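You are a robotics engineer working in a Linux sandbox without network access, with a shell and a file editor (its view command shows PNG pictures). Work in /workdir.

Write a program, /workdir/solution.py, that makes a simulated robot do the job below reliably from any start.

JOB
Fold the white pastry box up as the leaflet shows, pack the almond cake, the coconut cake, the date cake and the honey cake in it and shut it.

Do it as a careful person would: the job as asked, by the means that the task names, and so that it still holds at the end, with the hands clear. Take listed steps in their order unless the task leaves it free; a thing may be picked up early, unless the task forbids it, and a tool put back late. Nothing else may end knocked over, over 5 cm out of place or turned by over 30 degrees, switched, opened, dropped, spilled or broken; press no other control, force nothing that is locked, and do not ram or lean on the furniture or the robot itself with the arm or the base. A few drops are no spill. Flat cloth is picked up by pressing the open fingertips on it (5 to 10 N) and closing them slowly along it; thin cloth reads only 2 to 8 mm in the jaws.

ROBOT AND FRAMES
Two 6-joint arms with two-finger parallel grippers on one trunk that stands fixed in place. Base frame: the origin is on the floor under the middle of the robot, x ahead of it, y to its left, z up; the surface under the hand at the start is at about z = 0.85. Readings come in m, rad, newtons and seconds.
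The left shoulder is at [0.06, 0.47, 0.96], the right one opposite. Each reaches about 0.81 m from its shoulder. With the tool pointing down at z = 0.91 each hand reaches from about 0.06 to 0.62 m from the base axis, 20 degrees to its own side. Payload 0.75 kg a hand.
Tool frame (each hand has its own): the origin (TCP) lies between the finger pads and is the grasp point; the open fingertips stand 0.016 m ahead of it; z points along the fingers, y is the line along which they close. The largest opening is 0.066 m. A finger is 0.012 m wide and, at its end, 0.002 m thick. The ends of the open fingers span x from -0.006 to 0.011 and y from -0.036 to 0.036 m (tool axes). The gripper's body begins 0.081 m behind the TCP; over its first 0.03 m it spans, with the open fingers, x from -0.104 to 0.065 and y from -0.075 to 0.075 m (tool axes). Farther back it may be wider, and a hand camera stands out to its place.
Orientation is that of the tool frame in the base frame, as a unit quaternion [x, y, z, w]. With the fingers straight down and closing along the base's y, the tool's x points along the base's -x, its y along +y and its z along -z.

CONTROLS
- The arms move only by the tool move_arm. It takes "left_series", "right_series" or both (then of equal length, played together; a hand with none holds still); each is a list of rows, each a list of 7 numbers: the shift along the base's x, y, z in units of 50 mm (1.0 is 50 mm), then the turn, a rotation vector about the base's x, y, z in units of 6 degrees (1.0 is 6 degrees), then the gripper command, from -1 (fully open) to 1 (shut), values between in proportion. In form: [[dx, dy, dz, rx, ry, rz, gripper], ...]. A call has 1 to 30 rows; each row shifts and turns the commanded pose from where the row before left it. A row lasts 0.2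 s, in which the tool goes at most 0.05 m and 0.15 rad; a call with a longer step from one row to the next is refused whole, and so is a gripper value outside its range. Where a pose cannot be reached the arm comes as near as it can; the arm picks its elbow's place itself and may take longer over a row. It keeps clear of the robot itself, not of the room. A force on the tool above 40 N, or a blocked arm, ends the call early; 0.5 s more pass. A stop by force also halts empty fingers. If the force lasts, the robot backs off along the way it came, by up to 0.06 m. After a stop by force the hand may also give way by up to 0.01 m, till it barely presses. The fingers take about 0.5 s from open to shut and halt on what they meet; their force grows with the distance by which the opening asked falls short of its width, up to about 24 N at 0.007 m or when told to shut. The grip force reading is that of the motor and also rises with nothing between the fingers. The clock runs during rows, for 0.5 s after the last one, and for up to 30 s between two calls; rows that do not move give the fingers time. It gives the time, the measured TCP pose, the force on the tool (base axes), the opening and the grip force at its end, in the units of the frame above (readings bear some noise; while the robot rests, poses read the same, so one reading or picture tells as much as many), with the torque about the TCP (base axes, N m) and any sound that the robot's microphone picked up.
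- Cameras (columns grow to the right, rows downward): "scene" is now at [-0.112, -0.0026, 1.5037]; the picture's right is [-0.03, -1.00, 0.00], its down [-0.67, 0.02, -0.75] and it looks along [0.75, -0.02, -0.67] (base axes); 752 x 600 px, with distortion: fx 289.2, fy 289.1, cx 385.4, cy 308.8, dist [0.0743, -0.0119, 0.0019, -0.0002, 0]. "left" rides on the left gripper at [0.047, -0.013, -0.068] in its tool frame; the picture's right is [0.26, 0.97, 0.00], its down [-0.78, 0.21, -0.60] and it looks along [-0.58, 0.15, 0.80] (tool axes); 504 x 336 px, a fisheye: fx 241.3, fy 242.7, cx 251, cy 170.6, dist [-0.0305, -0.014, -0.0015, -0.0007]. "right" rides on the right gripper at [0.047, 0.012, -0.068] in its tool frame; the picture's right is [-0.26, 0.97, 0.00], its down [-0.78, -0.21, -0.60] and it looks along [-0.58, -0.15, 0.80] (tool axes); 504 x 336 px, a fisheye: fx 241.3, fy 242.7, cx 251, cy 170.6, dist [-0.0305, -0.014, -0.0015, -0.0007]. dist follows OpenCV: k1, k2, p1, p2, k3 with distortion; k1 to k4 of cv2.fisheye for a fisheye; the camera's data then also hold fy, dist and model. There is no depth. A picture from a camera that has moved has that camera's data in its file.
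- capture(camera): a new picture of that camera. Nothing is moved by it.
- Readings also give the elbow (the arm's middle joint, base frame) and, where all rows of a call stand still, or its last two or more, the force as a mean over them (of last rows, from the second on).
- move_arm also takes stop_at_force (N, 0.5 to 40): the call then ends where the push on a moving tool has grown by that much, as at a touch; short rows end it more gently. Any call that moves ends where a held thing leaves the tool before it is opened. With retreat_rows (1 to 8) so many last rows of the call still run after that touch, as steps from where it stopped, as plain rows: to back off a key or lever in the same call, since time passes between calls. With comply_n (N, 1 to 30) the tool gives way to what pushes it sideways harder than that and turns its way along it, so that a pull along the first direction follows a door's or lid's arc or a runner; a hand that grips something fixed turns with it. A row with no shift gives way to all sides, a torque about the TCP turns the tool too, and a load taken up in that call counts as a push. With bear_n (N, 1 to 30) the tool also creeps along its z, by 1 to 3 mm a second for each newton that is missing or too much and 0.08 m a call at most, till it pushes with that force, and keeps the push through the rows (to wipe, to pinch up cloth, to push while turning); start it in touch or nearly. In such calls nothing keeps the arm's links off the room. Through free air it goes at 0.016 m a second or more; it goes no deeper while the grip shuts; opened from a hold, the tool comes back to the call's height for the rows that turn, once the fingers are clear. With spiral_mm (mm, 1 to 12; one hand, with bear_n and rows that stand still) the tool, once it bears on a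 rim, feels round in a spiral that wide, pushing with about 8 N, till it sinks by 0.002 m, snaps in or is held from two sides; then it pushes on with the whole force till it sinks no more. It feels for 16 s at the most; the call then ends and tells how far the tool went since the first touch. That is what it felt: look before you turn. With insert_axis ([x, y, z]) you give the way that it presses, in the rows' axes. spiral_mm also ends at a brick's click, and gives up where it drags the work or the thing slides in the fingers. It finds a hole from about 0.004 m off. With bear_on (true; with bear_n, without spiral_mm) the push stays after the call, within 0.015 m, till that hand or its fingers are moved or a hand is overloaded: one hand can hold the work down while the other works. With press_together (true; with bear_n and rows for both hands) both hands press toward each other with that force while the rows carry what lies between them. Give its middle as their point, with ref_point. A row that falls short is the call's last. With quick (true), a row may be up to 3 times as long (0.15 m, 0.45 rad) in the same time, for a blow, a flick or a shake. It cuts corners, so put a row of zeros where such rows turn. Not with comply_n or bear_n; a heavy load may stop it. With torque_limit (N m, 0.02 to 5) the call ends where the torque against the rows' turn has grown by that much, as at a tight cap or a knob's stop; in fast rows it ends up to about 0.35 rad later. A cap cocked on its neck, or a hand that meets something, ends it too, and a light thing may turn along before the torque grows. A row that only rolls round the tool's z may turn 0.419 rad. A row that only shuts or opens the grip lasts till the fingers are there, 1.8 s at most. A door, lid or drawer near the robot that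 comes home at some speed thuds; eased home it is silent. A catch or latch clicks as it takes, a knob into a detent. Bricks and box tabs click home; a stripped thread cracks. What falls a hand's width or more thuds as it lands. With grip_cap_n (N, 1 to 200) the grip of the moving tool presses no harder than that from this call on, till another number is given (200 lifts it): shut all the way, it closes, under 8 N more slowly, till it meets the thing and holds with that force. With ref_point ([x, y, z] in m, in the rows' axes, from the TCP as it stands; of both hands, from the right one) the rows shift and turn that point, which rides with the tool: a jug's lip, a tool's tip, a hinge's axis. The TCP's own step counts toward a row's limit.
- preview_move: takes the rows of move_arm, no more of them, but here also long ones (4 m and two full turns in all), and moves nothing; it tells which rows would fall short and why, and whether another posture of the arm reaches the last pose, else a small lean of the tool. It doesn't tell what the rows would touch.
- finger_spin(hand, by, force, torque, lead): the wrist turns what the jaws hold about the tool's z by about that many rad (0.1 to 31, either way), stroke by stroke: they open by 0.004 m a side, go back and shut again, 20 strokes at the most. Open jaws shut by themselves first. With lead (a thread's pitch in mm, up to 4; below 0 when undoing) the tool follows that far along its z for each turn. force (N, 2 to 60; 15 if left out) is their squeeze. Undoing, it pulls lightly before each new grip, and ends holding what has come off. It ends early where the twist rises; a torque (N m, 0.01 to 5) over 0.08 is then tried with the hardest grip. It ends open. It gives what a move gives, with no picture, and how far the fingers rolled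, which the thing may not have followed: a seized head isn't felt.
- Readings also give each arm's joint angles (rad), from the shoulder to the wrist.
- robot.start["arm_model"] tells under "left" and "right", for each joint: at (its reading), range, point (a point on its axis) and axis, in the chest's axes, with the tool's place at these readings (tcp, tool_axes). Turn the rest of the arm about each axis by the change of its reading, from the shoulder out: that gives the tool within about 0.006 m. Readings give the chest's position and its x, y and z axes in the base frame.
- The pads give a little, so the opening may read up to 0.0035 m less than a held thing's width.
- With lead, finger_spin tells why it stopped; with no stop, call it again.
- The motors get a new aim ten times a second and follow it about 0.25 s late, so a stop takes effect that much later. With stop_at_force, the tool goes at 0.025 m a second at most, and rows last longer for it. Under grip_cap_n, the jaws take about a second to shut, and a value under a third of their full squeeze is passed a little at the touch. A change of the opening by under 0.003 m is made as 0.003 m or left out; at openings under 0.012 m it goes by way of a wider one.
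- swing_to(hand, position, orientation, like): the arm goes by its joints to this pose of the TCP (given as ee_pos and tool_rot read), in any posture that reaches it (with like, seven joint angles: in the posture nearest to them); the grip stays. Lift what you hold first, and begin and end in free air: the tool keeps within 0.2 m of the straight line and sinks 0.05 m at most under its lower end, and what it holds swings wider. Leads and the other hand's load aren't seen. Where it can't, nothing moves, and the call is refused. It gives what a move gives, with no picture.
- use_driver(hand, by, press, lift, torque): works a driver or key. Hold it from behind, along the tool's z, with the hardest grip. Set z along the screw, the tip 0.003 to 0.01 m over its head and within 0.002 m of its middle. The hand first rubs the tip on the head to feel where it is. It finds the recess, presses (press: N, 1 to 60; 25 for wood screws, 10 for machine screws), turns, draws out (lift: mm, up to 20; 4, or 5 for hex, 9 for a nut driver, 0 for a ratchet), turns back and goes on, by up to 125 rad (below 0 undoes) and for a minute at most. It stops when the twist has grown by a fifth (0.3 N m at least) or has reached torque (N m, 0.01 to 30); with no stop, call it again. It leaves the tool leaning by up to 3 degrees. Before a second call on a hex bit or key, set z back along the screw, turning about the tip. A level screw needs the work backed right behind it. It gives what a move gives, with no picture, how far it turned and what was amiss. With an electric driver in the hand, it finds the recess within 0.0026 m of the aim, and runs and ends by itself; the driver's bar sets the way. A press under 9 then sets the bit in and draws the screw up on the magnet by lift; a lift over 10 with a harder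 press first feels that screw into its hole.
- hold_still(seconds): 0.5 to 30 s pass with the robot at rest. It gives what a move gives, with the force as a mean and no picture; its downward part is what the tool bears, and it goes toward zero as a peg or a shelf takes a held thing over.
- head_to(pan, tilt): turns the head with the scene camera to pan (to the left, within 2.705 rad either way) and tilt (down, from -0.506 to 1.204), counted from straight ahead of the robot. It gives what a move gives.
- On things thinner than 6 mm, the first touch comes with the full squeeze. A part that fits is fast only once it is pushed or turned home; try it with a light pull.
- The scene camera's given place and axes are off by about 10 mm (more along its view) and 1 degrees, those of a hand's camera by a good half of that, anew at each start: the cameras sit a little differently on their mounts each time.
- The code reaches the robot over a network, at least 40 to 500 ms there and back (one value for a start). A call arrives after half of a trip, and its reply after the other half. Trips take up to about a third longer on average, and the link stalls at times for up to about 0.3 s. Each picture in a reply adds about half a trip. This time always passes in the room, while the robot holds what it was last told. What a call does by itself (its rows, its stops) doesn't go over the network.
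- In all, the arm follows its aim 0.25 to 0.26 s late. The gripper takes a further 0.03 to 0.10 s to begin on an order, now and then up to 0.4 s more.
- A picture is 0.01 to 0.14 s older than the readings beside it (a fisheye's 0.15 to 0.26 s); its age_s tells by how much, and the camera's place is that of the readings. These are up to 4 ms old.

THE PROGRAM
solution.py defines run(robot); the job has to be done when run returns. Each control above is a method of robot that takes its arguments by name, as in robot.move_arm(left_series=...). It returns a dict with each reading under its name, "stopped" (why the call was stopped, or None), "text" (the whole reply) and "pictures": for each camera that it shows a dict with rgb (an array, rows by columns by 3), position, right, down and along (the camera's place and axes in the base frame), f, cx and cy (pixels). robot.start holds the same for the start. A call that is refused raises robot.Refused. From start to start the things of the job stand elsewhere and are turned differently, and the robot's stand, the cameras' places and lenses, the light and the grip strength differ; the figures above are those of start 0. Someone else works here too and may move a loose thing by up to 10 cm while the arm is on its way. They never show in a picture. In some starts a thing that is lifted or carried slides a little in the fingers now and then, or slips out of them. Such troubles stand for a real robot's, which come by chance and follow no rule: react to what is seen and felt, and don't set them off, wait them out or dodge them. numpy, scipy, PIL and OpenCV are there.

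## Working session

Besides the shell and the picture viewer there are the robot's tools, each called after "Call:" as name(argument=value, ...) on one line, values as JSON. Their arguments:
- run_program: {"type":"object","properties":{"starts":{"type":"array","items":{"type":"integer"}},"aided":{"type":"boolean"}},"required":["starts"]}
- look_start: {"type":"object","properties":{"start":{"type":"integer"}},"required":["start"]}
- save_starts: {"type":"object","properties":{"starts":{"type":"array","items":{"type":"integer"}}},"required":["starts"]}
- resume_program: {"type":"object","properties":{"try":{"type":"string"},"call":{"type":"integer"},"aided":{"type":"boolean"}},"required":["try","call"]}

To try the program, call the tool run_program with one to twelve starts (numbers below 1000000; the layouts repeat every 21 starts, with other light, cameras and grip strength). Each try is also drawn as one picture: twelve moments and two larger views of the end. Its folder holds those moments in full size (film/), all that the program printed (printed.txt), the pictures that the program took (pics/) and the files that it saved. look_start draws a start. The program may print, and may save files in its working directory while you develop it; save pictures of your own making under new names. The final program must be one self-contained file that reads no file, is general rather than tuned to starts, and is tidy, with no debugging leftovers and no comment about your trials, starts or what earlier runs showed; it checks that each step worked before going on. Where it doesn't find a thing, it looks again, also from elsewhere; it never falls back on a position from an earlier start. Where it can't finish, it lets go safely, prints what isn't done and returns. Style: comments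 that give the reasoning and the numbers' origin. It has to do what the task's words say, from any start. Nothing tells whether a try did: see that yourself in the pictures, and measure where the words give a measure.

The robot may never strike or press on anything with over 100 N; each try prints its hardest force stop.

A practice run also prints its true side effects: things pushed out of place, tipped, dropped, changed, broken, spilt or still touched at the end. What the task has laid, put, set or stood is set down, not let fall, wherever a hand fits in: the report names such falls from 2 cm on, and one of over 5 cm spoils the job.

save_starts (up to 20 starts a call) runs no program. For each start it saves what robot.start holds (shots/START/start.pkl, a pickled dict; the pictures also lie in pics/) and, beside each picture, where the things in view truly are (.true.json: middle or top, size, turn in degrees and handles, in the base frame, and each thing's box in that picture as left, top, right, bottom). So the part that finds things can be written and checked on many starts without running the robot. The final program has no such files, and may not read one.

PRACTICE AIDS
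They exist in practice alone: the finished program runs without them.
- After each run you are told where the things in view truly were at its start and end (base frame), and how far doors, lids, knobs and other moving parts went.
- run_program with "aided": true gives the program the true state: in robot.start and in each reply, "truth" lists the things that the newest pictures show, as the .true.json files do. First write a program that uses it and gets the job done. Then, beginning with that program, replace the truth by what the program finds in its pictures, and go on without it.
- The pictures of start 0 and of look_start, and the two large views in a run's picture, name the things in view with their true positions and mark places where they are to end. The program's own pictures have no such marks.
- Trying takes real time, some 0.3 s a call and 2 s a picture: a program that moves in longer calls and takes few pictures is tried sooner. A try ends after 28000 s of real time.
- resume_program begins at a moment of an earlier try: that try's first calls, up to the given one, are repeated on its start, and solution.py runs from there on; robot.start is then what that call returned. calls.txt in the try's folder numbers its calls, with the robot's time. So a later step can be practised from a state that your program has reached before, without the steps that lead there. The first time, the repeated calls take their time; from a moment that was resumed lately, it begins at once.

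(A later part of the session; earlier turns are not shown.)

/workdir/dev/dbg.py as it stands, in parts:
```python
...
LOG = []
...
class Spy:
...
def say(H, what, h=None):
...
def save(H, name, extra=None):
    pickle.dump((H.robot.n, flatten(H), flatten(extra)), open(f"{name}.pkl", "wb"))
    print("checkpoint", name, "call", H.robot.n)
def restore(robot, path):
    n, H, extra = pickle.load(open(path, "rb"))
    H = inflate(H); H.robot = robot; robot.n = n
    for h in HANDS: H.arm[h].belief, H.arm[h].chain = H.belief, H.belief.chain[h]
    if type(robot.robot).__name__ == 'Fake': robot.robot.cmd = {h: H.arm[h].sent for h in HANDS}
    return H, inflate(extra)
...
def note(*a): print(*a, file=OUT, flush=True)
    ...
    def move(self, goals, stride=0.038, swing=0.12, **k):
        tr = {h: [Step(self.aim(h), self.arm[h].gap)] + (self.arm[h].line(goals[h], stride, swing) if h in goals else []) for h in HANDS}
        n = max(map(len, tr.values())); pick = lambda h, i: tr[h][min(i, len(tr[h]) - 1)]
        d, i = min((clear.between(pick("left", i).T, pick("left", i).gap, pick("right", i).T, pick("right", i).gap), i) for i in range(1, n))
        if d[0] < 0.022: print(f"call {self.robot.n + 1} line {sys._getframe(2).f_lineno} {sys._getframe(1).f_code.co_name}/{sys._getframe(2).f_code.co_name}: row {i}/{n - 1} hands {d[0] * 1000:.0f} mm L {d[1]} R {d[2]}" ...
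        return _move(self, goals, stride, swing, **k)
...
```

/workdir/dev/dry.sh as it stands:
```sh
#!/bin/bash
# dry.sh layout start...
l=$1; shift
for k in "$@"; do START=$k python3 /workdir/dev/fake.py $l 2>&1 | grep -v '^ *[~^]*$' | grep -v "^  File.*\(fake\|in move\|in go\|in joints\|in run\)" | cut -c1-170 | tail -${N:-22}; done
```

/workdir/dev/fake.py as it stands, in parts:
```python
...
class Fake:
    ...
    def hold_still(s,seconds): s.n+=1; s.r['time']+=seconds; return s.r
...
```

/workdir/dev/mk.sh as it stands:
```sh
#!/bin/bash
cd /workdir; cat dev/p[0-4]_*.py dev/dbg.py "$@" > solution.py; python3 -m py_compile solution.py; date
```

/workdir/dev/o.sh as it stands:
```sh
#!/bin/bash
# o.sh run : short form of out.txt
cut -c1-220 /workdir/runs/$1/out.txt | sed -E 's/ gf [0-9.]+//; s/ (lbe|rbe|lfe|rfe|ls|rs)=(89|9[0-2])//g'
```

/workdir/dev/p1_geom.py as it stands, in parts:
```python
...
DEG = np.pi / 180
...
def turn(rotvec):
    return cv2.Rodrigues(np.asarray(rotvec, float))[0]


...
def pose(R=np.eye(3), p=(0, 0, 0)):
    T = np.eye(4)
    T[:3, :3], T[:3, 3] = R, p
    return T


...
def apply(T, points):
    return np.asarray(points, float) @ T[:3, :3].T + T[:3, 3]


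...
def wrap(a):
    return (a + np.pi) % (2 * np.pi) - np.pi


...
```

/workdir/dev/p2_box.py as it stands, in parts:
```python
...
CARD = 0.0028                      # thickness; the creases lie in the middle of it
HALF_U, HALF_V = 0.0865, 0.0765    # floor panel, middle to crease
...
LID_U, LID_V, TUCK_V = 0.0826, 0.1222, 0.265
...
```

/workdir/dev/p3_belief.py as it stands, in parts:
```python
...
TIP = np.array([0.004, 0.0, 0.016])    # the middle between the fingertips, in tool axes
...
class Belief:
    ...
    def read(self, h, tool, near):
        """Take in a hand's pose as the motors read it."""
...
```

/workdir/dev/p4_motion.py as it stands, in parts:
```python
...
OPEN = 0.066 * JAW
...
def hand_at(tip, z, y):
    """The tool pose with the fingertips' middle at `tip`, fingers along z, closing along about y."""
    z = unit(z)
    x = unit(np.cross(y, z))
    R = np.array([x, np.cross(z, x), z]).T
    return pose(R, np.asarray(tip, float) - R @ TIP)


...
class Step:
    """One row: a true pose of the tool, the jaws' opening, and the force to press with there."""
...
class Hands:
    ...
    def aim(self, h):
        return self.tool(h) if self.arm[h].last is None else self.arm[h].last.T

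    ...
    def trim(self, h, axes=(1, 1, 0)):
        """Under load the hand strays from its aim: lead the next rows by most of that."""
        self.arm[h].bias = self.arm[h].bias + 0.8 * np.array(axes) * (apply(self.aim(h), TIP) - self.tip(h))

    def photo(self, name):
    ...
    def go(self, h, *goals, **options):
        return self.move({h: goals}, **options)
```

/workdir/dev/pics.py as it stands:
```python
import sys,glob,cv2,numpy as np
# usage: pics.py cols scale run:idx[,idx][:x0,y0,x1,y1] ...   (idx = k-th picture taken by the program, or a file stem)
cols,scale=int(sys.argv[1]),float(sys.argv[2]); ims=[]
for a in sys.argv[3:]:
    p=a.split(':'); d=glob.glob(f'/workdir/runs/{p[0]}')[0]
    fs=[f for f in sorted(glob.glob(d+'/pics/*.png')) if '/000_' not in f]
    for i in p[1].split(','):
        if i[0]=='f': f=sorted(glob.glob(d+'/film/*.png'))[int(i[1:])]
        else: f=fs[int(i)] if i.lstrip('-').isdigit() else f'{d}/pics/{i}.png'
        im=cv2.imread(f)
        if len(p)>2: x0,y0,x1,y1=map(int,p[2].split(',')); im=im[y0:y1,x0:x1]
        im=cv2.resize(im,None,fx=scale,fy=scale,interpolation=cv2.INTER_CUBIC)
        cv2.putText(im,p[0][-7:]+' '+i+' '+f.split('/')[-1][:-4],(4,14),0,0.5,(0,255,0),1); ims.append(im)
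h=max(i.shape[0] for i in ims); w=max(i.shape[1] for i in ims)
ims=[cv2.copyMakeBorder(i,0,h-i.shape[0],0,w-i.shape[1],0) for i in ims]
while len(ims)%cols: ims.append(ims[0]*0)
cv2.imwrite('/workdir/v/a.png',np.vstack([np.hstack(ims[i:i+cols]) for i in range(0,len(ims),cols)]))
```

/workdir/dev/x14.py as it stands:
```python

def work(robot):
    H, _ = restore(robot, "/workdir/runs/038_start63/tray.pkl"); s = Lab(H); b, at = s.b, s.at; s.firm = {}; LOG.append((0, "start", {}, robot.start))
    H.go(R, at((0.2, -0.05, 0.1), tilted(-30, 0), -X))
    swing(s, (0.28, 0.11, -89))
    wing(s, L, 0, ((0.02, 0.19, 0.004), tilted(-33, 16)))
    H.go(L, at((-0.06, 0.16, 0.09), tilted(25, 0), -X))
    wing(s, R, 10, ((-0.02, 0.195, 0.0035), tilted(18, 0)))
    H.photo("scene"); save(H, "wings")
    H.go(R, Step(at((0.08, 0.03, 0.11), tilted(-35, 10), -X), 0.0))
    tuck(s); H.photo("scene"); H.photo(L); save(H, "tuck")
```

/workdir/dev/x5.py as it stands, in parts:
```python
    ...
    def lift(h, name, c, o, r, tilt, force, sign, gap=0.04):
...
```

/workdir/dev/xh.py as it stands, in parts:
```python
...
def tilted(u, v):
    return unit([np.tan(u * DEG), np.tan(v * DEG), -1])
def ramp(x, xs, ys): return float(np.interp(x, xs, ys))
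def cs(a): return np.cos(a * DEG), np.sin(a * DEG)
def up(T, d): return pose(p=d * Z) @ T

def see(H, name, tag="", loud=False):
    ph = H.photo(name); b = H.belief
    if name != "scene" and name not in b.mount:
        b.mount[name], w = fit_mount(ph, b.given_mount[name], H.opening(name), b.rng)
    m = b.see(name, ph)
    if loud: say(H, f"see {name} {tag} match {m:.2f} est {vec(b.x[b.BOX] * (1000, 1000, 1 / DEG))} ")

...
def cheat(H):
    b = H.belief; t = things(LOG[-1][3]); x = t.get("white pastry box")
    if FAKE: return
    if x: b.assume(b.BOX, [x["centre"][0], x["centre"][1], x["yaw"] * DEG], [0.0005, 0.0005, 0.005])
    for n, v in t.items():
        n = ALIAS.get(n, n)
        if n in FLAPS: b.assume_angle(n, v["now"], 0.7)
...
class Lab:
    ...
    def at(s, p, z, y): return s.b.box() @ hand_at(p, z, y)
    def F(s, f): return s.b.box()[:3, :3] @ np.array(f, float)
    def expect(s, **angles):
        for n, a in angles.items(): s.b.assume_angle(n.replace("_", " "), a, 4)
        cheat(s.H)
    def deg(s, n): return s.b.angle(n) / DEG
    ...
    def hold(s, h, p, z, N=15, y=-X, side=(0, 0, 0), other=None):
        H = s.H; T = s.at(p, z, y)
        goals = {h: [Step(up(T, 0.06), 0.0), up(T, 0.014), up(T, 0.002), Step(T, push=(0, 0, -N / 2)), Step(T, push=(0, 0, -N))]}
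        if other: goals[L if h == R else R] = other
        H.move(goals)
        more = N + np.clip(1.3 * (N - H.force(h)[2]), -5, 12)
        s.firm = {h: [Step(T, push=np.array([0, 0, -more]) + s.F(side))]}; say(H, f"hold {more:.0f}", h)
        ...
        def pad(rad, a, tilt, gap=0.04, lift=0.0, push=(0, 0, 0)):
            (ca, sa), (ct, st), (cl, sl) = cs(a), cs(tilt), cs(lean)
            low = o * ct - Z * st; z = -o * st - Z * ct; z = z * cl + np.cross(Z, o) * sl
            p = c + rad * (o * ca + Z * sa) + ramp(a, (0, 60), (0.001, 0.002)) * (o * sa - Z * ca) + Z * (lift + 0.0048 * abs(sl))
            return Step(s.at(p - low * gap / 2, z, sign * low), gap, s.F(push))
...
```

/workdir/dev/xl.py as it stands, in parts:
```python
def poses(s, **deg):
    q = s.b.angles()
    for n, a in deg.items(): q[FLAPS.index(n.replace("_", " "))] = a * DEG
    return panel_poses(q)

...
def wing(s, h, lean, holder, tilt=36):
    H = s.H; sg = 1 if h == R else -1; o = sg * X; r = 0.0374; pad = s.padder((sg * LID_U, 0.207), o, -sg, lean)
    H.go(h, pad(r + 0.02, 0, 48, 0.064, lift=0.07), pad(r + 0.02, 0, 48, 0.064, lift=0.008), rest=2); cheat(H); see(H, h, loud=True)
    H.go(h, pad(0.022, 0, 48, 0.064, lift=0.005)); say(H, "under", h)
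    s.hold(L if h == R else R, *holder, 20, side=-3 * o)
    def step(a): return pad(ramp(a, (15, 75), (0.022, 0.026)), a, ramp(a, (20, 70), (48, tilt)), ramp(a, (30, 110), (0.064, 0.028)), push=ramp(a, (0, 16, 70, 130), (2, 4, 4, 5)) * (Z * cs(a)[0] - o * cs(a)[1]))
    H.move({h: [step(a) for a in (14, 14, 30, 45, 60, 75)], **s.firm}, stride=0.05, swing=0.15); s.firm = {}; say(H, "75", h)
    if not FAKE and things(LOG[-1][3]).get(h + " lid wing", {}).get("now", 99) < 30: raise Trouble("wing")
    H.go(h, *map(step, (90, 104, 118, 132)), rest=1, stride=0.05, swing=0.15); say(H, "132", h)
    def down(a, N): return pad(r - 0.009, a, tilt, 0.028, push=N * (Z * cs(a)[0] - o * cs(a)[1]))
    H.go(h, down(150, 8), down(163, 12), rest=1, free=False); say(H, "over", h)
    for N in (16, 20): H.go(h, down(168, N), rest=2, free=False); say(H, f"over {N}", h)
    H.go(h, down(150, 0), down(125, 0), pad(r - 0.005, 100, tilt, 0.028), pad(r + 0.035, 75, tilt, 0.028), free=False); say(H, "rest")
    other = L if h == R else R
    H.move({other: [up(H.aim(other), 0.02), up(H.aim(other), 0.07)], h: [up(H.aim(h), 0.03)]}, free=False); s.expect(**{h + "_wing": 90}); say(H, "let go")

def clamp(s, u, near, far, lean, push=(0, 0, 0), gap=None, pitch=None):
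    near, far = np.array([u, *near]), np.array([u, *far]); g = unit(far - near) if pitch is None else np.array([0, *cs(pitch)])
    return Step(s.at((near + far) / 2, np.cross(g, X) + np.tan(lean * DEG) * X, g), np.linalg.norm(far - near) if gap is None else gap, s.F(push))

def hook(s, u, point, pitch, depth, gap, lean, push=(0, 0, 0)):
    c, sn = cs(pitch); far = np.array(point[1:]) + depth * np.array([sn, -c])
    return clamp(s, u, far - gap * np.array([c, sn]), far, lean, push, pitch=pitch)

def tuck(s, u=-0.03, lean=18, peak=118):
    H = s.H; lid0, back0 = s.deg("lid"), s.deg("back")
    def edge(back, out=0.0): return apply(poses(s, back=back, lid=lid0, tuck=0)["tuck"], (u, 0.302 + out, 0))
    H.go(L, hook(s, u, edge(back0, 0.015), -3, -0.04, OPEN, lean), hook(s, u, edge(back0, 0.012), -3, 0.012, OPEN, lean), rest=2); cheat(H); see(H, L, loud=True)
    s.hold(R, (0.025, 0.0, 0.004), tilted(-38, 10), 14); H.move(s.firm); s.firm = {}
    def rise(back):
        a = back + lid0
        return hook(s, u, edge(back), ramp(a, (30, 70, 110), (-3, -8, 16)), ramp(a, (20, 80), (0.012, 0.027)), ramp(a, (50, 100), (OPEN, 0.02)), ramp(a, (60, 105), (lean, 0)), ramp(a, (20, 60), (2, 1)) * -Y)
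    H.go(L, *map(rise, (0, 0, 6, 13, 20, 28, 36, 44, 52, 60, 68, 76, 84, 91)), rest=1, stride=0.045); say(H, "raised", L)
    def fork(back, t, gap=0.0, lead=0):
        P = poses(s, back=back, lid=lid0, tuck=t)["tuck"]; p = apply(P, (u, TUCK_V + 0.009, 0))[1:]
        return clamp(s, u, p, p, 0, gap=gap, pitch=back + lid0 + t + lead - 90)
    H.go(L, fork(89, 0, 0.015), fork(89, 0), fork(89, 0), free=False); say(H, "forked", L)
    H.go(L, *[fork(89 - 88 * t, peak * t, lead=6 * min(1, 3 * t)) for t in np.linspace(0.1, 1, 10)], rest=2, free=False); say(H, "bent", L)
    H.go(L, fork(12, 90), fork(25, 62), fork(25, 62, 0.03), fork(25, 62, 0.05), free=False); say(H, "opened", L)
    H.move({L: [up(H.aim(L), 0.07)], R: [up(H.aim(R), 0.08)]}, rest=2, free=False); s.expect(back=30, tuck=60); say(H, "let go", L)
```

```bash
cd /workdir && dev/o.sh $(ls runs | tail -1)
```

```text
[92 t=215] carried tip -85.7,-17.9,23.2 off 0.5,0.6,-2.8 F 3,2,6 op 2.3 box 282,110,-90 fw=89 wt=91 
[93 t=218] hold 16 tip 24.3,187.2,2.0 off -0.7,-2.8,-2.0 F -8,6,9 op 0.0 box 282,110,-90 fw=89 wt=91 
[95 t=222] swung tip -85.9,63.9,127.5 off 0.6,-2.0,-1.4 F -4,-7,-3 op 2.3 box 334,111,-90 tilt 58 bw=6 fw=89 lid=52 wt=91 
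[97 t=226] propped box 283,110,-90 fw=89 lid=15 wt=91 
[99 t=230] see left  match 0.75 est 283.0,109.9,-90.1  box 283,110,-90 lid=15 wt=91 
[100 t=232] under tip -82.1,202.5,32.0 off 1.1,-4.5,2.8 F -1,-7,1 op 63.9 box 283,109,-90 lid=16 wt=91 
[101 t=234] hold 28 tip 20.6,187.8,3.5 off 0.6,-2.2,-0.5 F -9,8,14 op 0.0 box 281,105,-90 tilt 10 bw=-2 llw=14 lid=12 rlw=2 
[102 t=237] 75 tip -76.8,204.2,27.7 off -3.2,-2.8,-11.1 F -5,-2,-6 op 44.3 box 281,105,-90 tilt 10 bw=-2 llw=46 lid=12 rlw=2 
[103 t=239] 132 tip -69.6,212.0,20.6 off -14.3,5.0,-9.7 F -11,-7,-0 op 30.8 box 282,106,-91 tilt 10 bw=-2 llw=57 lid=12 rlw=2 
[104 t=240] over tip -64.4,212.8,7.7 off -19.7,5.8,-12.2 F -10,-1,6 op 28.6 box 282,106,-91 tilt 10 bw=-2 llw=48 lid=12 rlw=2 
[105 t=242] over 16 tip -64.4,212.9,7.5 off -20.5,5.9,-10.0 F -12,-0,13 op 28.3 box 282,106,-91 tilt 10 bw=-2 llw=48 lid=12 rlw=2 
[106 t=244] over 20 tip -64.4,212.9,7.5 off -20.5,5.9,-10.0 F -12,-4,15 op 28.3 box 282,106,-91 tilt 10 bw=-2 llw=48 lid=12 rlw=2 
[107 t=246] rest box 283,104,-91 tilt 10 bw=-2 llw=26 lid=12 rlw=2 
[108 t=247] let go box 282,103,-90 bw=-2 llw=26 lid=15 rlw=2 wt=90 
[111 t=251] see right  match 0.73 est 282.0,102.9,-90.1  box 282,103,-90 bw=-2 llw=26 lid=15 rlw=2 
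[112 t=253] under tip 80.3,204.8,34.1 off -2.9,-2.2,4.1 F 5,-6,1 op 63.9 box 278,107,-88 bw=-2 llw=26 lid=16 rlw=2 
[113 t=256] hold 25 tip -20.2,196.6,4.3 off -0.2,1.6,0.8 F 3,5,16 op 0.0 box 279,108,-89 tilt 11 bw=-2 llw=26 lid=13 rlw=14 
[114 t=258] 75 tip 74.3,204.0,35.3 off 0.7,-3.0,-4.4 F 11,-8,-4 op 44.3 box 278,109,-89 tilt 11 bw=-2 llw=26 lid=13 rlw=56 
[115 t=260] 132 tip 55.0,205.4,31.4 off -0.3,-1.6,0.3 F 12,-8,1 op 28.3 box 278,109,-89 tilt 11 bw=-2 llw=26 lid=13 rlw=112 
[116 t=261] over tip 44.0,205.3,20.0 off -0.7,-1.7,-0.7 F 4,-1,6 op 27.3 box 278,109,-89 tilt 11 bw=-2 llw=26 lid=13 rlw=150 
[117 t=263] over 16 tip 44.1,203.1,11.5 off 0.2,-3.9,-6.8 F 2,-1,8 op 26.9 box 278,109,-89 tilt 11 bw=-2 llw=26 lid=13 rlw=172 
[118 t=265] over 20 tip 44.0,203.2,11.3 off 0.1,-3.8,-7.0 F -0,5,12 op 26.6 box 278,109,-89 tilt 11 bw=-2 llw=26 lid=13 rlw=172 
[119 t=267] rest box 278,109,-89 tilt 11 bw=-2 llw=26 lid=13 rlw=97 
[120 t=269] let go box 277,112,-90 bw=-2 llw=26 lid=15 rlw=97 
[125 t=278] see left  match 0.74 est 277.1,111.9,-90.1  box 277,112,-90 bw=-2 fw=89 llw=26 lid=13 rlw=97 wt=90 
[126 t=281] hold 21 tip 26.9,-1.8,0.9 off 1.9,-1.8,-3.1 F -3,1,8 op 0.0 box 275,102,-88 fw=89 llw=26 lid=12 wt=90 
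[128 t=286] raised tip -29.2,22.2,192.0 off 0.8,-1.1,0.5 F 6,4,2 op 27.3 box 275,102,-88 fw=89 llw=26 lid=19 rlw=97 wt=90 
[129 t=289] forked tip -31.9,44.3,194.2 off -1.9,3.2,-0.3 F -5,-4,-3 op 0.0 box 275,102,-87 fw=89 llw=26 lid=19 rlw=97 wt=90 
[130 t=292] bent tip -32.6,255.2,52.1 off -2.6,1.9,4.5 F 1,0,2 op 0.0 box 275,102,-87 fw=89 llw=26 lid=19 wt=90 
[131 t=295] opened tip -32.1,227.0,122.6 off -2.1,1.2,1.6 F -6,-8,-2 op 49.7 box 275,102,-87 fw=89 llw=26 lid=19 wt=90 
[132 t=297] let go tip -34.7,234.6,193.2 off -2.4,1.7,2.2 F -8,-10,-5 op 49.7 box 272,97,-87 fw=89 llw=26 lid=20 wt=90 
```

```bash
cd /workdir && python3 - <<'E'
s=open('dev/xl.py').read()
s=s.replace("*holder, 20, side=-3 * o)","*holder, 23, side=-3 * o)")
s=s.replace("def step(a): return pad(ramp(a, (15, 75), (0.022, 0.026)), a, ramp(a, (20, 70), (48, tilt)), ramp(a, (30, 110), (0.064, 0.028)), push=ramp(a, (0, 16, 70, 130), (2, 4, 4, 5)) * (Z * cs(a)[0] - o * cs(a)[1]))",
 "def step(a): return pad(ramp(a, (14, 38), (0.0225, 0.028)), a, ramp(a, (14, 38, 60, 80, 130), (48, 32, 24, 24, tilt)), ramp(a, (30, 110), (0.064, 0.028)), push=5 * (Z * cs(a)[0] - o * cs(a)[1]))")
s=s.replace("(14, 14, 30, 45, 60, 75)","(14, 14, 26, 38, 50, 62, 75)")
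s=s.replace("for N in (16, 20): H.go","for N in (17,): H.go").replace("down(168, N), rest=2","down(170, N), rest=3")
a=s.index("def tuck("); b=s.index("    def fork(back")
s=s[:a]+'''def lift(s):
    H = s.H; lid0 = s.deg("lid")
    def grip(back): return s.at(apply(poses(s, back=back, lid=lid0)["left wing"], (-LID_U - 0.023, 0.205, 0)), tilted(0, ramp(back, (0, 91), (5, 48))), -X)
    H.go(L, Step(up(grip(0), 0.06), 0.035), up(grip(0), 0.03), rest=2); cheat(H); see(H, L, loud=True)
    s.hold(R, (-0.002, 0.0, 0.004), tilted(-30, 8), 14)
    H.move({L: [grip(0), Step(grip(0), 0.0), grip(0), grip(0)], **s.firm}, free=False); s.firm = {}; say(H, "pinched", L)
    H.go(L, *map(grip, np.linspace(9, 93, 10)), rest=2, free=False); say(H, "raised", L); H.photo("scene"); say(H, "")
    H.go(L, *map(grip, (80, 65, 50)), Step(grip(50), 0.035), grip(50), pose(p=s.F((-0.01, -0.045, 0.05))) @ grip(50), free=False)
    H.photo("scene"); s.expect(back=46); say(H, "let go", L)

def tuck(s, u=-0.03, lean=15, peak=118):
    H = s.H; lid0, back0 = s.deg("lid"), s.deg("back")
    def edge(back, out=0.0): return apply(poses(s, back=back, lid=lid0, tuck=0)["tuck"], (u, 0.302 + out, 0))
    def rise(back, depth=0.025):
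        a = back + lid0
        return hook(s, u, edge(back), ramp(a, (75, 110), (0, 16)), depth, ramp(a, (60, 105), (OPEN, 0.02)), ramp(a, (60, 105), (lean, 0)))
    H.go(L, rise(back0 - 5, -0.04), rise(back0 - 5, 0.025), *map(rise, np.linspace(back0, 90, 6)), rest=1); say(H, "hooked", L)
'''+s[b:]
s=s.replace("fork(89 - 88 * t, peak * t","fork(89 - 70 * t, peak * t").replace('say(H, "bent", L)','say(H, "bent", L); H.photo("scene"); say(H, "")').replace("fork(12, 90), fork(25, 62), fork(25, 62, 0.03), fork(25, 62, 0.05)","fork(27, 90), fork(35, 62), fork(35, 62, 0.03), fork(35, 62, 0.05)")
s=s.replace("s.expect(back=30, tuck=60)","H.photo('scene'); s.expect(back=35, tuck=60)")
open('dev/xl.py','w').write(s)
s=open('dev/x14.py').read()
s=s.replace("(0.02, 0.19, 0.004), tilted(-33, 16)","(0.012, 0.19, 0.004), tilted(-35, 16)")
s=s.replace('tuck(s); H.photo("scene");','lift(s); save(H, "lifted"); tuck(s);')
open('dev/x14.py','w').write(s)
E
dev/mk.sh dev/xh.py dev/xl.py dev/x14.py; FROM=runs/038_start63:89 dev/dry.sh 0 63
```

```text
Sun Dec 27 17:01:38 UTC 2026
call 115 line 1064 go/wing: row 2/2 hands 21 mm L bar R bar
call 116 line 1065 go/wing: row 1/1 hands 19 mm L bar R bar
checkpoint wings call 120
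checkpoint lifted call 130
call 133 line 1099 go/tuck: row 9/10 hands 2 mm L d405 R d405
call 135 line 1100 go/tuck: row 1/9 hands 1 mm L d405 R d405
checkpoint tuck call 138
end: call 138 time 283
```

```bash
cd /workdir && sed -i 's/def tuck(s, u=-0.03/def tuck(s, u=-0.05/; s/(-0.002, 0.0, 0.004), tilted(-30, 8)/(0.0, -0.015, 0.004), tilted(-32, 12)/' dev/xl.py && dev/mk.sh dev/xh.py dev/xl.py dev/x14.py; FROM=runs/038_start63:89 dev/dry.sh 0 63
```

```text
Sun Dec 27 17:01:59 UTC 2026
call 115 line 1064 go/wing: row 2/2 hands 21 mm L bar R bar
call 116 line 1065 go/wing: row 1/1 hands 19 mm L bar R bar
checkpoint wings call 120
call 126 line 1084 go/lift: row 10/10 hands 17 mm L bar R bar
checkpoint lifted call 130
call 133 line 1099 go/tuck: row 10/10 hands 3 mm L d405 R d405
call 135 line 1100 go/tuck: row 1/9 hands 2 mm L d405 R d405
checkpoint tuck call 138
end: call 138 time 283
```

```bash
cd /workdir && sed -i 's/tilted(-32, 12), 14)/tilted(-32, 12), 14, y=X)/; s/89 - 70 \* t/89 - 76 * t/; s/fork(27, 90)/fork(23, 90)/' dev/xl.py && sed -i 's/tilted(-35, 10), -X), 0.0))/tilted(-35, 10), -Y), 0.0), at((0.03, 0.0, 0.11), tilted(-32, 12), X))/' dev/x14.py && dev/mk.sh dev/xh.py dev/xl.py dev/x14.py; FROM=runs/038_start63:89 dev/dry.sh 0 63
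```

```text
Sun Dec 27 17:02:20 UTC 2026
call 115 line 1064 go/wing: row 2/2 hands 21 mm L bar R bar
call 116 line 1065 go/wing: row 1/1 hands 19 mm L bar R bar
checkpoint wings call 120
call 126 line 1084 go/lift: row 10/10 hands 17 mm L bar R bar
checkpoint lifted call 130
checkpoint tuck call 138
end: call 138 time 288
```

Call:
resume_program(try="038_start63", call=89, aided=true)

```text
start 63: the program ran to its end; ended at 315 s after 49 calls; force stops 0; side effects: none; picture: runs/042_start63/film.png
truly, at the start (base frame, m): white pastry box middle [0.41, 0.189, 0.851], turned -94.0 degrees; almond cake middle [0.371, -0.217, 0.864], turned -14.0 degrees; white pastry box inside top [0.412, 0.189, 0.853], turned -94.0 degrees; coconut cake middle [0.443, -0.173, 0.864], turned -104.0 degrees; date cake middle [0.327, -0.145, 0.863], turned -104.0 degrees; honey cake middle [0.399, -0.101, 0.863], turned -14.0 degrees; white pastry box right front ear middle [0.301, 0.088, 0.851], turned to -0.0 degrees (shut 90.0, open 0.0); white pastry box front wall middle [0.311, 0.196, 0.851], turned to -0.0 degrees (shut 90.0, open 0.0); white pastry box wall top middle [0.285, 0.198, 0.851], turned to -0.0 degrees (shut 90.0, open 0.0); white pastry box inner wall middle [0.26, 0.2, 0.851], turned to -0.0 degrees (shut 90.0, open 0.0); white pastry box right side middle [0.402, 0.08, 0.851], turned to 0.0 degrees (shut 90.0, open 0.0); white pastry box left front ear middle [0.316, 0.305, 0.851], turned to -0.0 degrees (shut 90.0, open 0.0); white pastry box left side middle [0.418, 0.298, 0.851], turned to 0.0 degrees (shut 90.0, open 0.0); white pastry box right back ear middle [0.5, 0.073, 0.851], turned to 0.0 degrees (shut 90.0, open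 0.0); white pastry box back wall middle [0.509, 0.182, 0.851], turned to -0.0 degrees (shut 90.0, open 0.0); cake salver middle [0.385, -0.159, 0.853], turned -59.0 degrees
truly, at the end (base frame, m): white pastry box middle [0.269, 0.106, 0.851], turned -85.0 degrees; almond cake middle [0.371, -0.217, 0.864], turned -14.0 degrees; white pastry box inside top [0.27, 0.106, 0.853], turned -85.0 degrees; date cake middle [0.327, -0.145, 0.863], turned -104.0 degrees; white pastry box wall top middle [0.195, 0.1, 0.897], turned to 90.4 degrees (shut 90.0, open 0.0); white pastry box inner wall middle [0.199, 0.101, 0.874], turned to 88.7 degrees (shut 90.0, open 0.0); white pastry box front wall middle [0.192, 0.1, 0.874], turned to 89.4 degrees (shut 90.0, open 0.0); white pastry box lid flap middle [0.473, 0.123, 0.995], turned to 66.2 degrees (shut 90.0, open 0.0); white pastry box right front ear middle [0.2, 0.043, 0.873], turned to 89.6 degrees (shut 90.0, open 0.0); white pastry box right side middle [0.276, 0.021, 0.874], turned to 91.6 degrees (shut 90.0, open 0.0); white pastry box left side middle [0.262, 0.192, 0.874], turned to 91.3 degrees (shut 90.0, open 0.0); white pastry box right back ear middle [0.346, 0.052, 0.873], turned to 91.2 degrees (shut 90.0, open 0.0); white pastry box left back ear middle [0.336, 0.172, 0.873], turned to 91.3 degrees (shut 90.0, open 0.0); white pastry box back wall middle [0.365, 0.114, 0.862], turned to 27.0 degrees (shut 90.0, open 0.0); white pastry box left lid wing middle [0.416, 0.201, 0.939], turned to 89.0 degrees (shut 90.0, open 0.0); white pastry box lid middle [0.433, 0.119, 0.925], turned to 20.9 degrees (shut 90.0, open 0.0)
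truly, parts that move: white pastry box right front ear turns from 90 (shut) to 0 (open) degrees: -0 at the start, -0 to 89.6 on the way, 89.6 at the end; white pastry box front wall turns from 90 (shut) to 0 (open) degrees: -0 at the start, -0 to 89.4 on the way, 89.4 at the end; white pastry box wall top turns from 90 (shut) to 0 (open) degrees: -0 at the start, -0 to 90.6 on the way, 90.4 at the end; white pastry box inner wall turns from 90 (shut) to 0 (open) degrees: -0 at the start, -0 to 88.7 on the way, 88.7 at the end; white pastry box right side turns from 90 (shut) to 0 (open) degrees: 0 at the start, 0 to 91.6 on the way, 91.6 at the end; white pastry box left front ear turns from 90 (shut) to 0 (open) degrees: -0 at the start, -0 to -0 on the way, -0 at the end; white pastry box left side turns from 90 (shut) to 0 (open) degrees: 0 at the start, 0 to 91.5 on the way, 91.3 at the end; white pastry box right back ear turns from 90 (shut) to 0 (open) degrees: 0 at the start, 0 to 91.9 on the way, 91.2 at the end
checkpoint wings call 120
checkpoint lifted call 130
checkpoint tuck call 138
```

```bash
cd /workdir && dev/o.sh $(ls runs | tail -1) | sed 's/ fw=89//; s/ wt=9.//' | tail -n +5; python3 dev/pics.py 3 1.6 $(ls runs | tail -1):-5,-4,-3,-2:200,180,520,450
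```

```text
[99 t=230] see left  match 0.76 est 284.0,109.9,-90.1  box 284,110,-90 lid=15 
[100 t=232] under tip -81.1,202.6,31.3 off 2.1,-4.4,2.1 F -1,-7,0 op 63.9 box 283,109,-90 lid=16 
[101 t=234] hold 34 tip 13.8,188.1,2.6 off 1.8,-1.9,-1.4 F -7,7,15 op 0.0 box 281,105,-90 tilt 10 bw=-2 llw=18 lid=12 rlw=2 
[102 t=237] 75 tip -68.7,203.0,33.6 off 3.1,-4.0,-3.2 F -6,-5,-1 op 44.0 box 281,104,-90 tilt 10 bw=-2 llw=67 lid=12 rlw=2 
[103 t=239] 132 tip -59.6,208.3,28.9 off -5.6,1.3,-2.9 F -4,-2,4 op 28.3 box 281,104,-90 tilt 10 bw=-2 llw=107 lid=12 rlw=2 
[104 t=241] over tip -51.6,210.3,15.3 off -6.9,3.3,-4.5 F -5,1,9 op 27.3 box 281,104,-90 tilt 10 bw=-2 llw=157 lid=12 rlw=2 
[105 t=242] over 17 tip -50.4,210.0,12.0 off -6.7,3.0,-4.5 F -4,-2,12 op 26.6 box 281,104,-90 tilt 10 bw=-2 llw=172 lid=12 rlw=2 
[106 t=244] rest box 281,104,-90 tilt 10 bw=-2 llw=92 lid=12 rlw=2 
[107 t=246] let go box 281,101,-88 bw=-2 llw=92 lid=15 
[110 t=250] see right  match 0.72 est 281.0,100.8,-88.2  box 281,101,-88 bw=-2 llw=92 lid=15 
[111 t=253] under tip 79.3,203.3,33.2 off -3.9,-3.7,3.2 F 4,-6,1 op 64.2 box 276,105,-87 bw=-2 llw=92 lid=16 
[112 t=255] hold 30 tip -20.2,197.1,3.3 off -0.2,2.1,-0.2 F 3,4,17 op 0.0 box 276,106,-87 tilt 11 bw=-2 llw=92 lid=13 rlw=15 
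[113 t=258] 75 tip 68.9,204.1,36.4 off -2.9,-2.9,-1.3 F 13,-10,-3 op 44.3 box 276,106,-87 tilt 11 bw=-2 llw=92 lid=13 rlw=66 
[114 t=260] 132 tip 56.2,207.2,30.3 off 2.1,0.2,-2.4 F -0,5,2 op 28.9 box 276,106,-87 tilt 11 bw=-2 llw=92 lid=13 rlw=110 
[115 t=261] over tip 45.0,209.3,19.8 off 0.3,2.3,-0.9 F 8,-4,6 op 27.6 box 276,106,-87 tilt 11 bw=-2 llw=92 lid=13 rlw=150 
[116 t=263] over 17 tip 45.2,207.3,11.6 off 1.6,0.3,-5.8 F 0,2,9 op 26.9 box 276,106,-87 tilt 11 bw=-2 llw=92 lid=13 rlw=172 
[117 t=265] rest box 276,106,-87 tilt 11 bw=-2 llw=92 lid=13 rlw=93 
[118 t=267] let go box 275,110,-88 bw=-2 llw=92 lid=15 rlw=93 
[123 t=279] see left  match 0.64 est 275.1,109.9,-88.2  box 275,110,-88 bw=-2 llw=92 lid=15 
[124 t=282] hold 20 tip 1.4,-15.3,1.0 off 1.4,-0.3,-3.0 F -2,2,10 op 0.0 box 275,110,-88 llw=92 lid=16 
[125 t=286] pinched tip -81.7,197.2,44.2 off -0.0,0.8,-0.6 F 2,3,3 op 2.3 box 274,109,-88 llw=89 lid=15 
[126 t=289] raised tip -85.1,32.0,118.0 off -3.4,5.1,-0.9 F 5,5,-2 op 2.3 box 271,111,-86 bw=80 llw=88 lid=26 
[127 t=289]  box 271,111,-86 bw=80 llw=88 lid=26 rlw=92 
[130 t=294] let go tip -85.9,81.5,170.0 off 2.4,-1.4,-1.1 F 1,-0,-3 op 35.0 box 271,110,-86 bw=33 llw=89 lid=22 rlw=92 
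[131 t=302] hooked tip -51.2,8.6,187.6 off -1.2,1.1,0.1 F 3,1,1 op 20.2 box 271,110,-86 bw=76 llw=89 lid=40 rlw=92 
[132 t=304] forked tip -49.9,24.0,189.6 off 0.1,0.1,0.4 F 4,3,3 op 2.6 box 271,110,-86 bw=73 llw=89 lid=42 lf=-3 rlw=92 
[133 t=308] bent tip -44.5,225.6,98.1 off 5.5,-5.0,1.2 F 3,-1,2 op 2.6 box 271,110,-86 bw=16 llw=89 lid=17 lf=123 rlw=92 
[134 t=308]  box 271,110,-86 bw=16 llw=89 lid=17 lf=123 rlw=92 
[135 t=312] opened tip -51.1,188.2,154.7 off -1.1,-0.1,-0.1 F -4,-4,-2 op 50.1 box 270,110,-86 bw=26 llw=89 lid=22 lf=66 rlw=92 
[137 t=314] let go tip -51.8,192.9,218.8 off -1.3,1.5,-6.0 F -2,-3,-3 op 50.1 box 269,106,-85 bw=27 llw=89 lid=21 lf=66 rlw=92 
```

View /workdir/v/a.png

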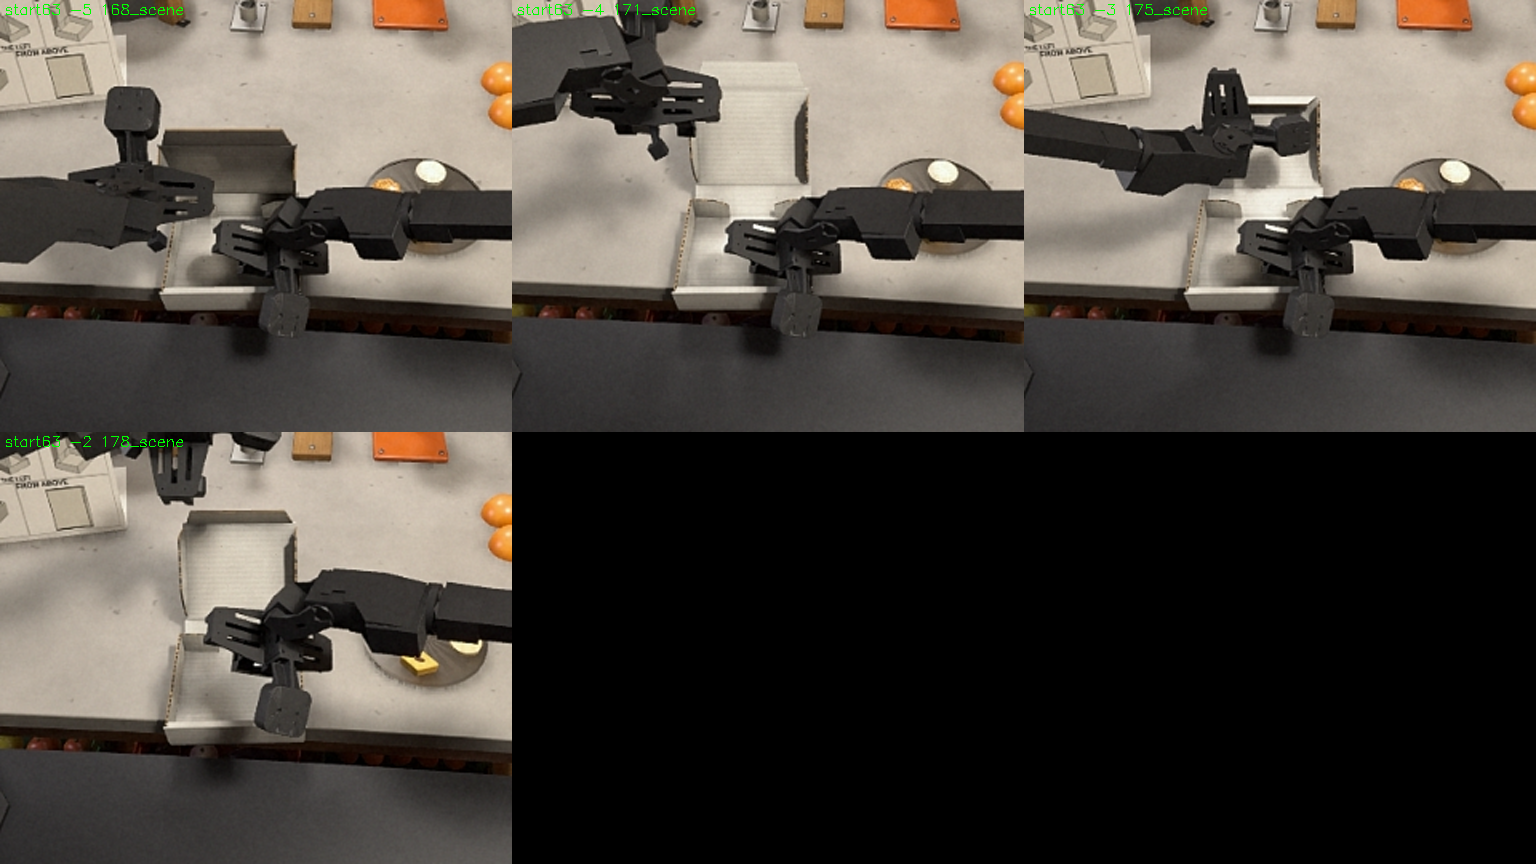

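```bash
cd /workdir && cat >> dev/xl.py <<'E'

def carry(s, goal, other=None):
    H, b = s.H, s.b
    def grip(): return s.at((-HALF_U, -0.015, 0.026), tilted(0, 8), -X)
    T = grip()
    H.move({L: [Step(up(T, 0.07), 0.035), T, Step(T, 0.0)], **(other or {})}, rest=2, free=False)
    b.x[b.BOX] = goal[0], goal[1], goal[2] * DEG
    H.go(L, up(T, 0.003), up(grip(), 0.003), grip(), grip(), Step(grip(), 0.035), grip(), up(grip(), 0.06), s.at((-0.14, 0.0, 0.12), tilted(10, 0), -X), free=False); cheat(H); say(H, "carried", L)

def pack(s, cakes, lean=18):
    H, b = s.H, s.b
    for (name, t), slot in zip(cakes.items(), ((-0.045, -0.02), (-0.015, 0.024), (0.015, -0.02), (0.045, 0.024))):
        width = t["size"][1]; put = s.at((*slot, CARD + 0.006), tilted(-lean, 0), -Y); spin = 0
        if name.startswith("date"): spin = wrap(2 * ((t["yaw"] + 90) * DEG - np.arctan2(put[1, 1], put[0, 1]))) / 2
        Rp = turn(spin * Z) @ put[:3, :3]; take = pose(Rp, np.array([*t["centre"][:2], 0.854 + 0.006]) - Rp @ TIP)
        H.go(R, Step(up(take, 0.085), width + 0.018), up(take, 0.03), take, rest=1)
        H.go(R, Step(take, 0.0), rest=4, free=False, grip_cap_n=4); say(H, "gripped " + name, R)
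        H.go(R, up(take, 0.02), up(take, 0.075), up(put, 0.075), up(put, 0.025), rest=1); say(H, "over", R); H.trim(R)
        H.go(R, up(put, 0.008), put, rest=1, free=False); say(H, "down", R)
        H.go(R, Step(put, width + 0.007), put, put, up(put, 0.02), up(put, 0.08), free=False); H.arm[R].bias = np.zeros(3)
    H.go(R, Step(H.aim(R), 0.0), grip_cap_n=200)

def shut(s, u=-0.02, lean=18):
    H, at = s.H, s.at; back0, lid0, t0 = s.deg("back"), s.deg("lid"), s.deg("tuck")
    def on_lid(back, lid, a): return apply(poses(s, back=back, lid=lid)["lid"], (u, TUCK_V - a, -CARD / 2))
    def on_tuck(lid, t, r): return apply(poses(s, back=90, lid=lid, tuck=t)["tuck"], (u, TUCK_V + r, -CARD / 2))
    def pull(back, lid, push=(0, 0, 0), pitch=0, a=0.026):
        if back + lid < 90: return hook(s, u, on_lid(back, lid, 0), 0, a, OPEN, lean, push)
        return hook(s, u, on_lid(back, lid, a), pitch, 0, OPEN, lean, push)
    stop = at((0.015, -0.083, 0.02), tilted(-30, 22), -X)
    H.move({R: [Step(pose(p=s.F((0.02, -0.03, 0.07))) @ stop, 0.0), pose(p=s.F((0, -0.015, 0))) @ stop, stop],
            L: [pull(back0 - 6, lid0, a=-0.05), pull(back0 - 6, lid0)]}); say(H, "behind", L)
    H.go(L, *[pull(a, lid0) for a in np.linspace(back0, 91, 8)], rest=1, free=False); say(H, "upright", L)
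    for lids in ((28, 35), (42, 48), (54, 60)):
        H.go(L, *[pull(92, a, push=(0, -1, -1)) for a in lids], rest=1, free=False); say(H, f"lid {lids[-1]}", L)
    behind = at((0.03, 0.089, 0.022), tilted(-40, -6), -X)
    H.go(R, pose(p=s.F((0, -0.02, 0))) @ stop, at((0.13, -0.1, 0.05), tilted(-35, 10), -X), at((0.13, 0.12, 0.05), tilted(-40, -6), -X), pose(p=s.F((0, 0.025, 0.005))) @ behind, behind, Step(behind, push=s.F((0, -2, 0))), free=False); say(H, "backed", R)
    def squeeze(lid, t, N, out=0.0): return clamp(s, u, on_tuck(lid, t, 0.022)[1:] - (out, 0), on_lid(90, lid, 0.028)[1:], lean, (0, N, -1.5))
    H.go(L, pull(90, 63, (0, 0, -1), 6), squeeze(65, t0, 0, 0.012), squeeze(66, t0, 0), rest=1, free=False); say(H, "astride", L)
    H.move({L: [squeeze(67, 80, 3), squeeze(68, 95, 5), squeeze(70, 110, 6)], R: [Step(behind, push=s.F((0, -5, 0)))]}, rest=2, free=False); say(H, "tuck in", L)
    H.go(L, squeeze(73, 110, 6), squeeze(76, 108, 6), squeeze(79.5, 105, 5), rest=2, free=False); say(H, "entered", L)
    far = on_lid(90, 80, 0.028)
    H.move({L: [hook(s, u, far, 30, 0, 0.045, lean, (0, 0, -2)), hook(s, u, far, 20, 0, 0.056, lean, (0, 0, -2)), hook(s, u, far, 14, 0, OPEN, lean, (0, 0, -2))], R: [behind]}, free=False); say(H, "astride off", L)
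    H.go(L, pull(90, 84, (0, 0, -5), 10, 0.028), pull(90, 88, (0, 0, -7), 8, 0.028), pull(90, 91, (0, 0, -9), 8, 0.028), rest=3, free=False); say(H, "pressed", L)
    H.move({L: [up(H.aim(L), 0.01), up(H.aim(L), 0.07), at((-0.17, 0, 0.15), tilted(10, 0), Y)], R: [pose(p=s.F((0, 0.02, 0))) @ behind, pose(p=s.F((0.12, 0.02, 0.1))) @ behind]}, free=False); say(H, "free", L)
    H.note(H.robot.hold_still(seconds=4)); say(H, "later"); H.photo("scene"); say(H, "")
E
cat > dev/x15.py <<'E'

def work(robot):
    H, _ = restore(robot, "/workdir/runs/042_start63/tuck.pkl"); s = Lab(H); b, at = s.b, s.at; s.firm = {}; LOG.append((0, "start", {}, robot.start))
    cakes = {n: dict(centre=c, size=z, yaw=y) for n, c, z, y in (("date", (0.327, -0.145), (0.053, 0.036), -104), ("honey", (0.399, -0.101), (0.044, 0.044), 0), ("coconut", (0.443, -0.173), (0.046, 0.046), 0), ("almond", (0.371, -0.217), (0.046, 0.046), 0))}
    H.go(R, at((0.1, 0.0, 0.11), tilted(-25, 5), -Y), hand_at((0.37, -0.12, 0.96), (0, 0.3, -1), -X))
    carry(s, (0.325, 0.095, -90)); H.photo("scene"); cheat(H); see(H, L, loud=True)
    pack(s, cakes)
    H.move({R: [at((0.1, -0.05, 0.11), tilted(-25, 10), -X)], L: [at((-0.16, 0.08, 0.17), tilted(15, 0), Y)]}, rest=2); see(H, L, loud=True); H.photo(R); H.photo("scene"); cheat(H); say(H, "packed"); save(H, "packed")
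    shut(s)
E
dev/mk.sh dev/xh.py dev/xl.py dev/x15.py; FROM=runs/042_start63:138 dev/dry.sh 0 63
```

```text
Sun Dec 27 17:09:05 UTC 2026
call 147 line 1119 go/pack: row 13/13 hands 1 mm L finger R d405
Traceback (most recent call last):
  File "/workdir/solution.py", line 1154, in work
    pack(s, cakes)
  File "/workdir/solution.py", line 1119, in pack
    H.go(R, up(take, 0.02), up(take, 0.075), up(put, 0.075), up(put, 0.025), rest=1); say(H, "over", R); H.trim(R)
<run_path>.Trouble: the right hand does not reach [0.305 0.139 0.95 ]
```

```bash
cd /workdir && sed -i 's/def pack(s, cakes, lean=18)/def pack(s, cakes, lean=27)/; s/s.at((-0.14, 0.0, 0.12), tilted(10, 0), -X)/s.at((-0.2, -0.02, 0.12), tilted(15, 0), -X)/' dev/xl.py && dev/mk.sh dev/xh.py dev/xl.py dev/x15.py; FROM=runs/042_start63:138 dev/dry.sh 0 63
```

```text
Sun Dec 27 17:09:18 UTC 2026
checkpoint packed call 169
call 173 line 1136 go/shut: row 2/2 hands 10 mm L finger R bar
call 174 line 1136 go/shut: row 2/2 hands 9 mm L finger R bar
call 175 line 1138 go/shut: row 1/16 hands 9 mm L finger R bar
end: call 184 time 408
```

```bash
cd /workdir && sed -i 's/stop = at((0.015, -0.083, 0.02), tilted(-30, 22), -X)/stop = at((0.02, -0.083, 0.02), tilted(-38, 26), -X)/' dev/xl.py && dev/mk.sh dev/xh.py dev/xl.py dev/x15.py; FROM=runs/042_start63:138 dev/dry.sh 0 63
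```

```text
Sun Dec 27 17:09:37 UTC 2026
checkpoint packed call 169
end: call 184 time 408
```

Call:
resume_program(try="042_start63", call=138, aided=true)

```text
start 63: the program ran to its end; ended at 430 s after 46 calls; force stops 0; side effects: none; picture: runs/043_start63/film.png
truly, at the start (base frame, m): white pastry box middle [0.41, 0.189, 0.851], turned -94.0 degrees; almond cake middle [0.371, -0.217, 0.864], turned -14.0 degrees; white pastry box inside top [0.412, 0.189, 0.853], turned -94.0 degrees; coconut cake middle [0.443, -0.173, 0.864], turned -104.0 degrees; date cake middle [0.327, -0.145, 0.863], turned -104.0 degrees; honey cake middle [0.399, -0.101, 0.863], turned -14.0 degrees; white pastry box right front ear middle [0.301, 0.088, 0.851], turned to -0.0 degrees (shut 90.0, open 0.0); white pastry box front wall middle [0.311, 0.196, 0.851], turned to -0.0 degrees (shut 90.0, open 0.0); white pastry box wall top middle [0.285, 0.198, 0.851], turned to -0.0 degrees (shut 90.0, open 0.0); white pastry box inner wall middle [0.26, 0.2, 0.851], turned to -0.0 degrees (shut 90.0, open 0.0); white pastry box right side middle [0.402, 0.08, 0.851], turned to 0.0 degrees (shut 90.0, open 0.0); white pastry box left front ear middle [0.316, 0.305, 0.851], turned to -0.0 degrees (shut 90.0, open 0.0); white pastry box left side middle [0.418, 0.298, 0.851], turned to 0.0 degrees (shut 90.0, open 0.0); white pastry box right back ear middle [0.5, 0.073, 0.851], turned to 0.0 degrees (shut 90.0, open 0.0); white pastry box back wall middle [0.509, 0.182, 0.851], turned to -0.0 degrees (shut 90.0, open 0.0); cake salver middle [0.385, -0.159, 0.853], turned -59.0 degrees
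truly, at the end (base frame, m): white pastry box middle [0.293, 0.103, 0.851], turned -97.0 degrees; white pastry box inside top [0.295, 0.103, 0.853], turned -97.0 degrees; coconut cake middle [0.267, 0.094, 0.863], turned -109.0 degrees; date cake middle [0.273, 0.157, 0.862], turned -96.0 degrees; honey cake middle [0.316, 0.121, 0.862], turned -18.0 degrees; white pastry box left lid wing middle [0.306, 0.184, 0.888], turned to 89.2 degrees (shut 90.0, open 0.0); white pastry box right back ear middle [0.359, 0.034, 0.873], turned to 89.4 degrees (shut 90.0, open 0.0); white pastry box left side middle [0.303, 0.188, 0.874], turned to 91.3 degrees (shut 90.0, open 0.0); cake salver middle [0.385, -0.159, 0.853], turned -59.0 degrees; white pastry box left back ear middle [0.373, 0.154, 0.873], turned to 89.4 degrees (shut 90.0, open 0.0); white pastry box right lid wing middle [0.287, 0.022, 0.888], turned to 92.2 degrees (shut 90.0, open 0.0); white pastry box lid middle [0.301, 0.102, 0.905], turned to 86.5 degrees (shut 90.0, open 0.0); white pastry box back wall middle [0.371, 0.094, 0.874], turned to 86.6 degrees (shut 90.0, open 0.0); white pastry box right side middle [0.283, 0.018, 0.874], turned to 91.6 degrees (shut 90.0, open 0.0); white pastry box lid flap middle [0.229, 0.111, 0.896], turned to 90.5 degrees (shut 90.0, open 0.0); white pastry box wall top middle [0.22, 0.112, 0.897], turned to 90.2 degrees (shut 90.0, open 0.0)
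truly, parts that move: white pastry box right front ear turns from 90 (shut) to 0 (open) degrees: -0 at the start, -0 to -0 on the way, -0 at the end; white pastry box front wall turns from 90 (shut) to 0 (open) degrees: -0 at the start, -0 to 90.6 on the way, 90.6 at the end; white pastry box wall top turns from 90 (shut) to 0 (open) degrees: -0 at the start, -0 to 90.6 on the way, 90.2 at the end; white pastry box inner wall turns from 90 (shut) to 0 (open) degrees: -0 at the start, -0 to 88.9 on the way, 88.9 at the end; white pastry box right side turns from 90 (shut) to 0 (open) degrees: 0 at the start, 0 to 91.6 on the way, 91.6 at the end; white pastry box left front ear turns from 90 (shut) to 0 (open) degrees: -0 at the start, -0 to -0 on the way, -0 at the end; white pastry box left side turns from 90 (shut) to 0 (open) degrees: 0 at the start, 0 to 91.5 on the way, 91.3 at the end; white pastry box right back ear turns from 90 (shut) to 0 (open) degrees: 0 at the start, 0 to 91.9 on the way, 89.4 at the end
checkpoint packed call 169
```

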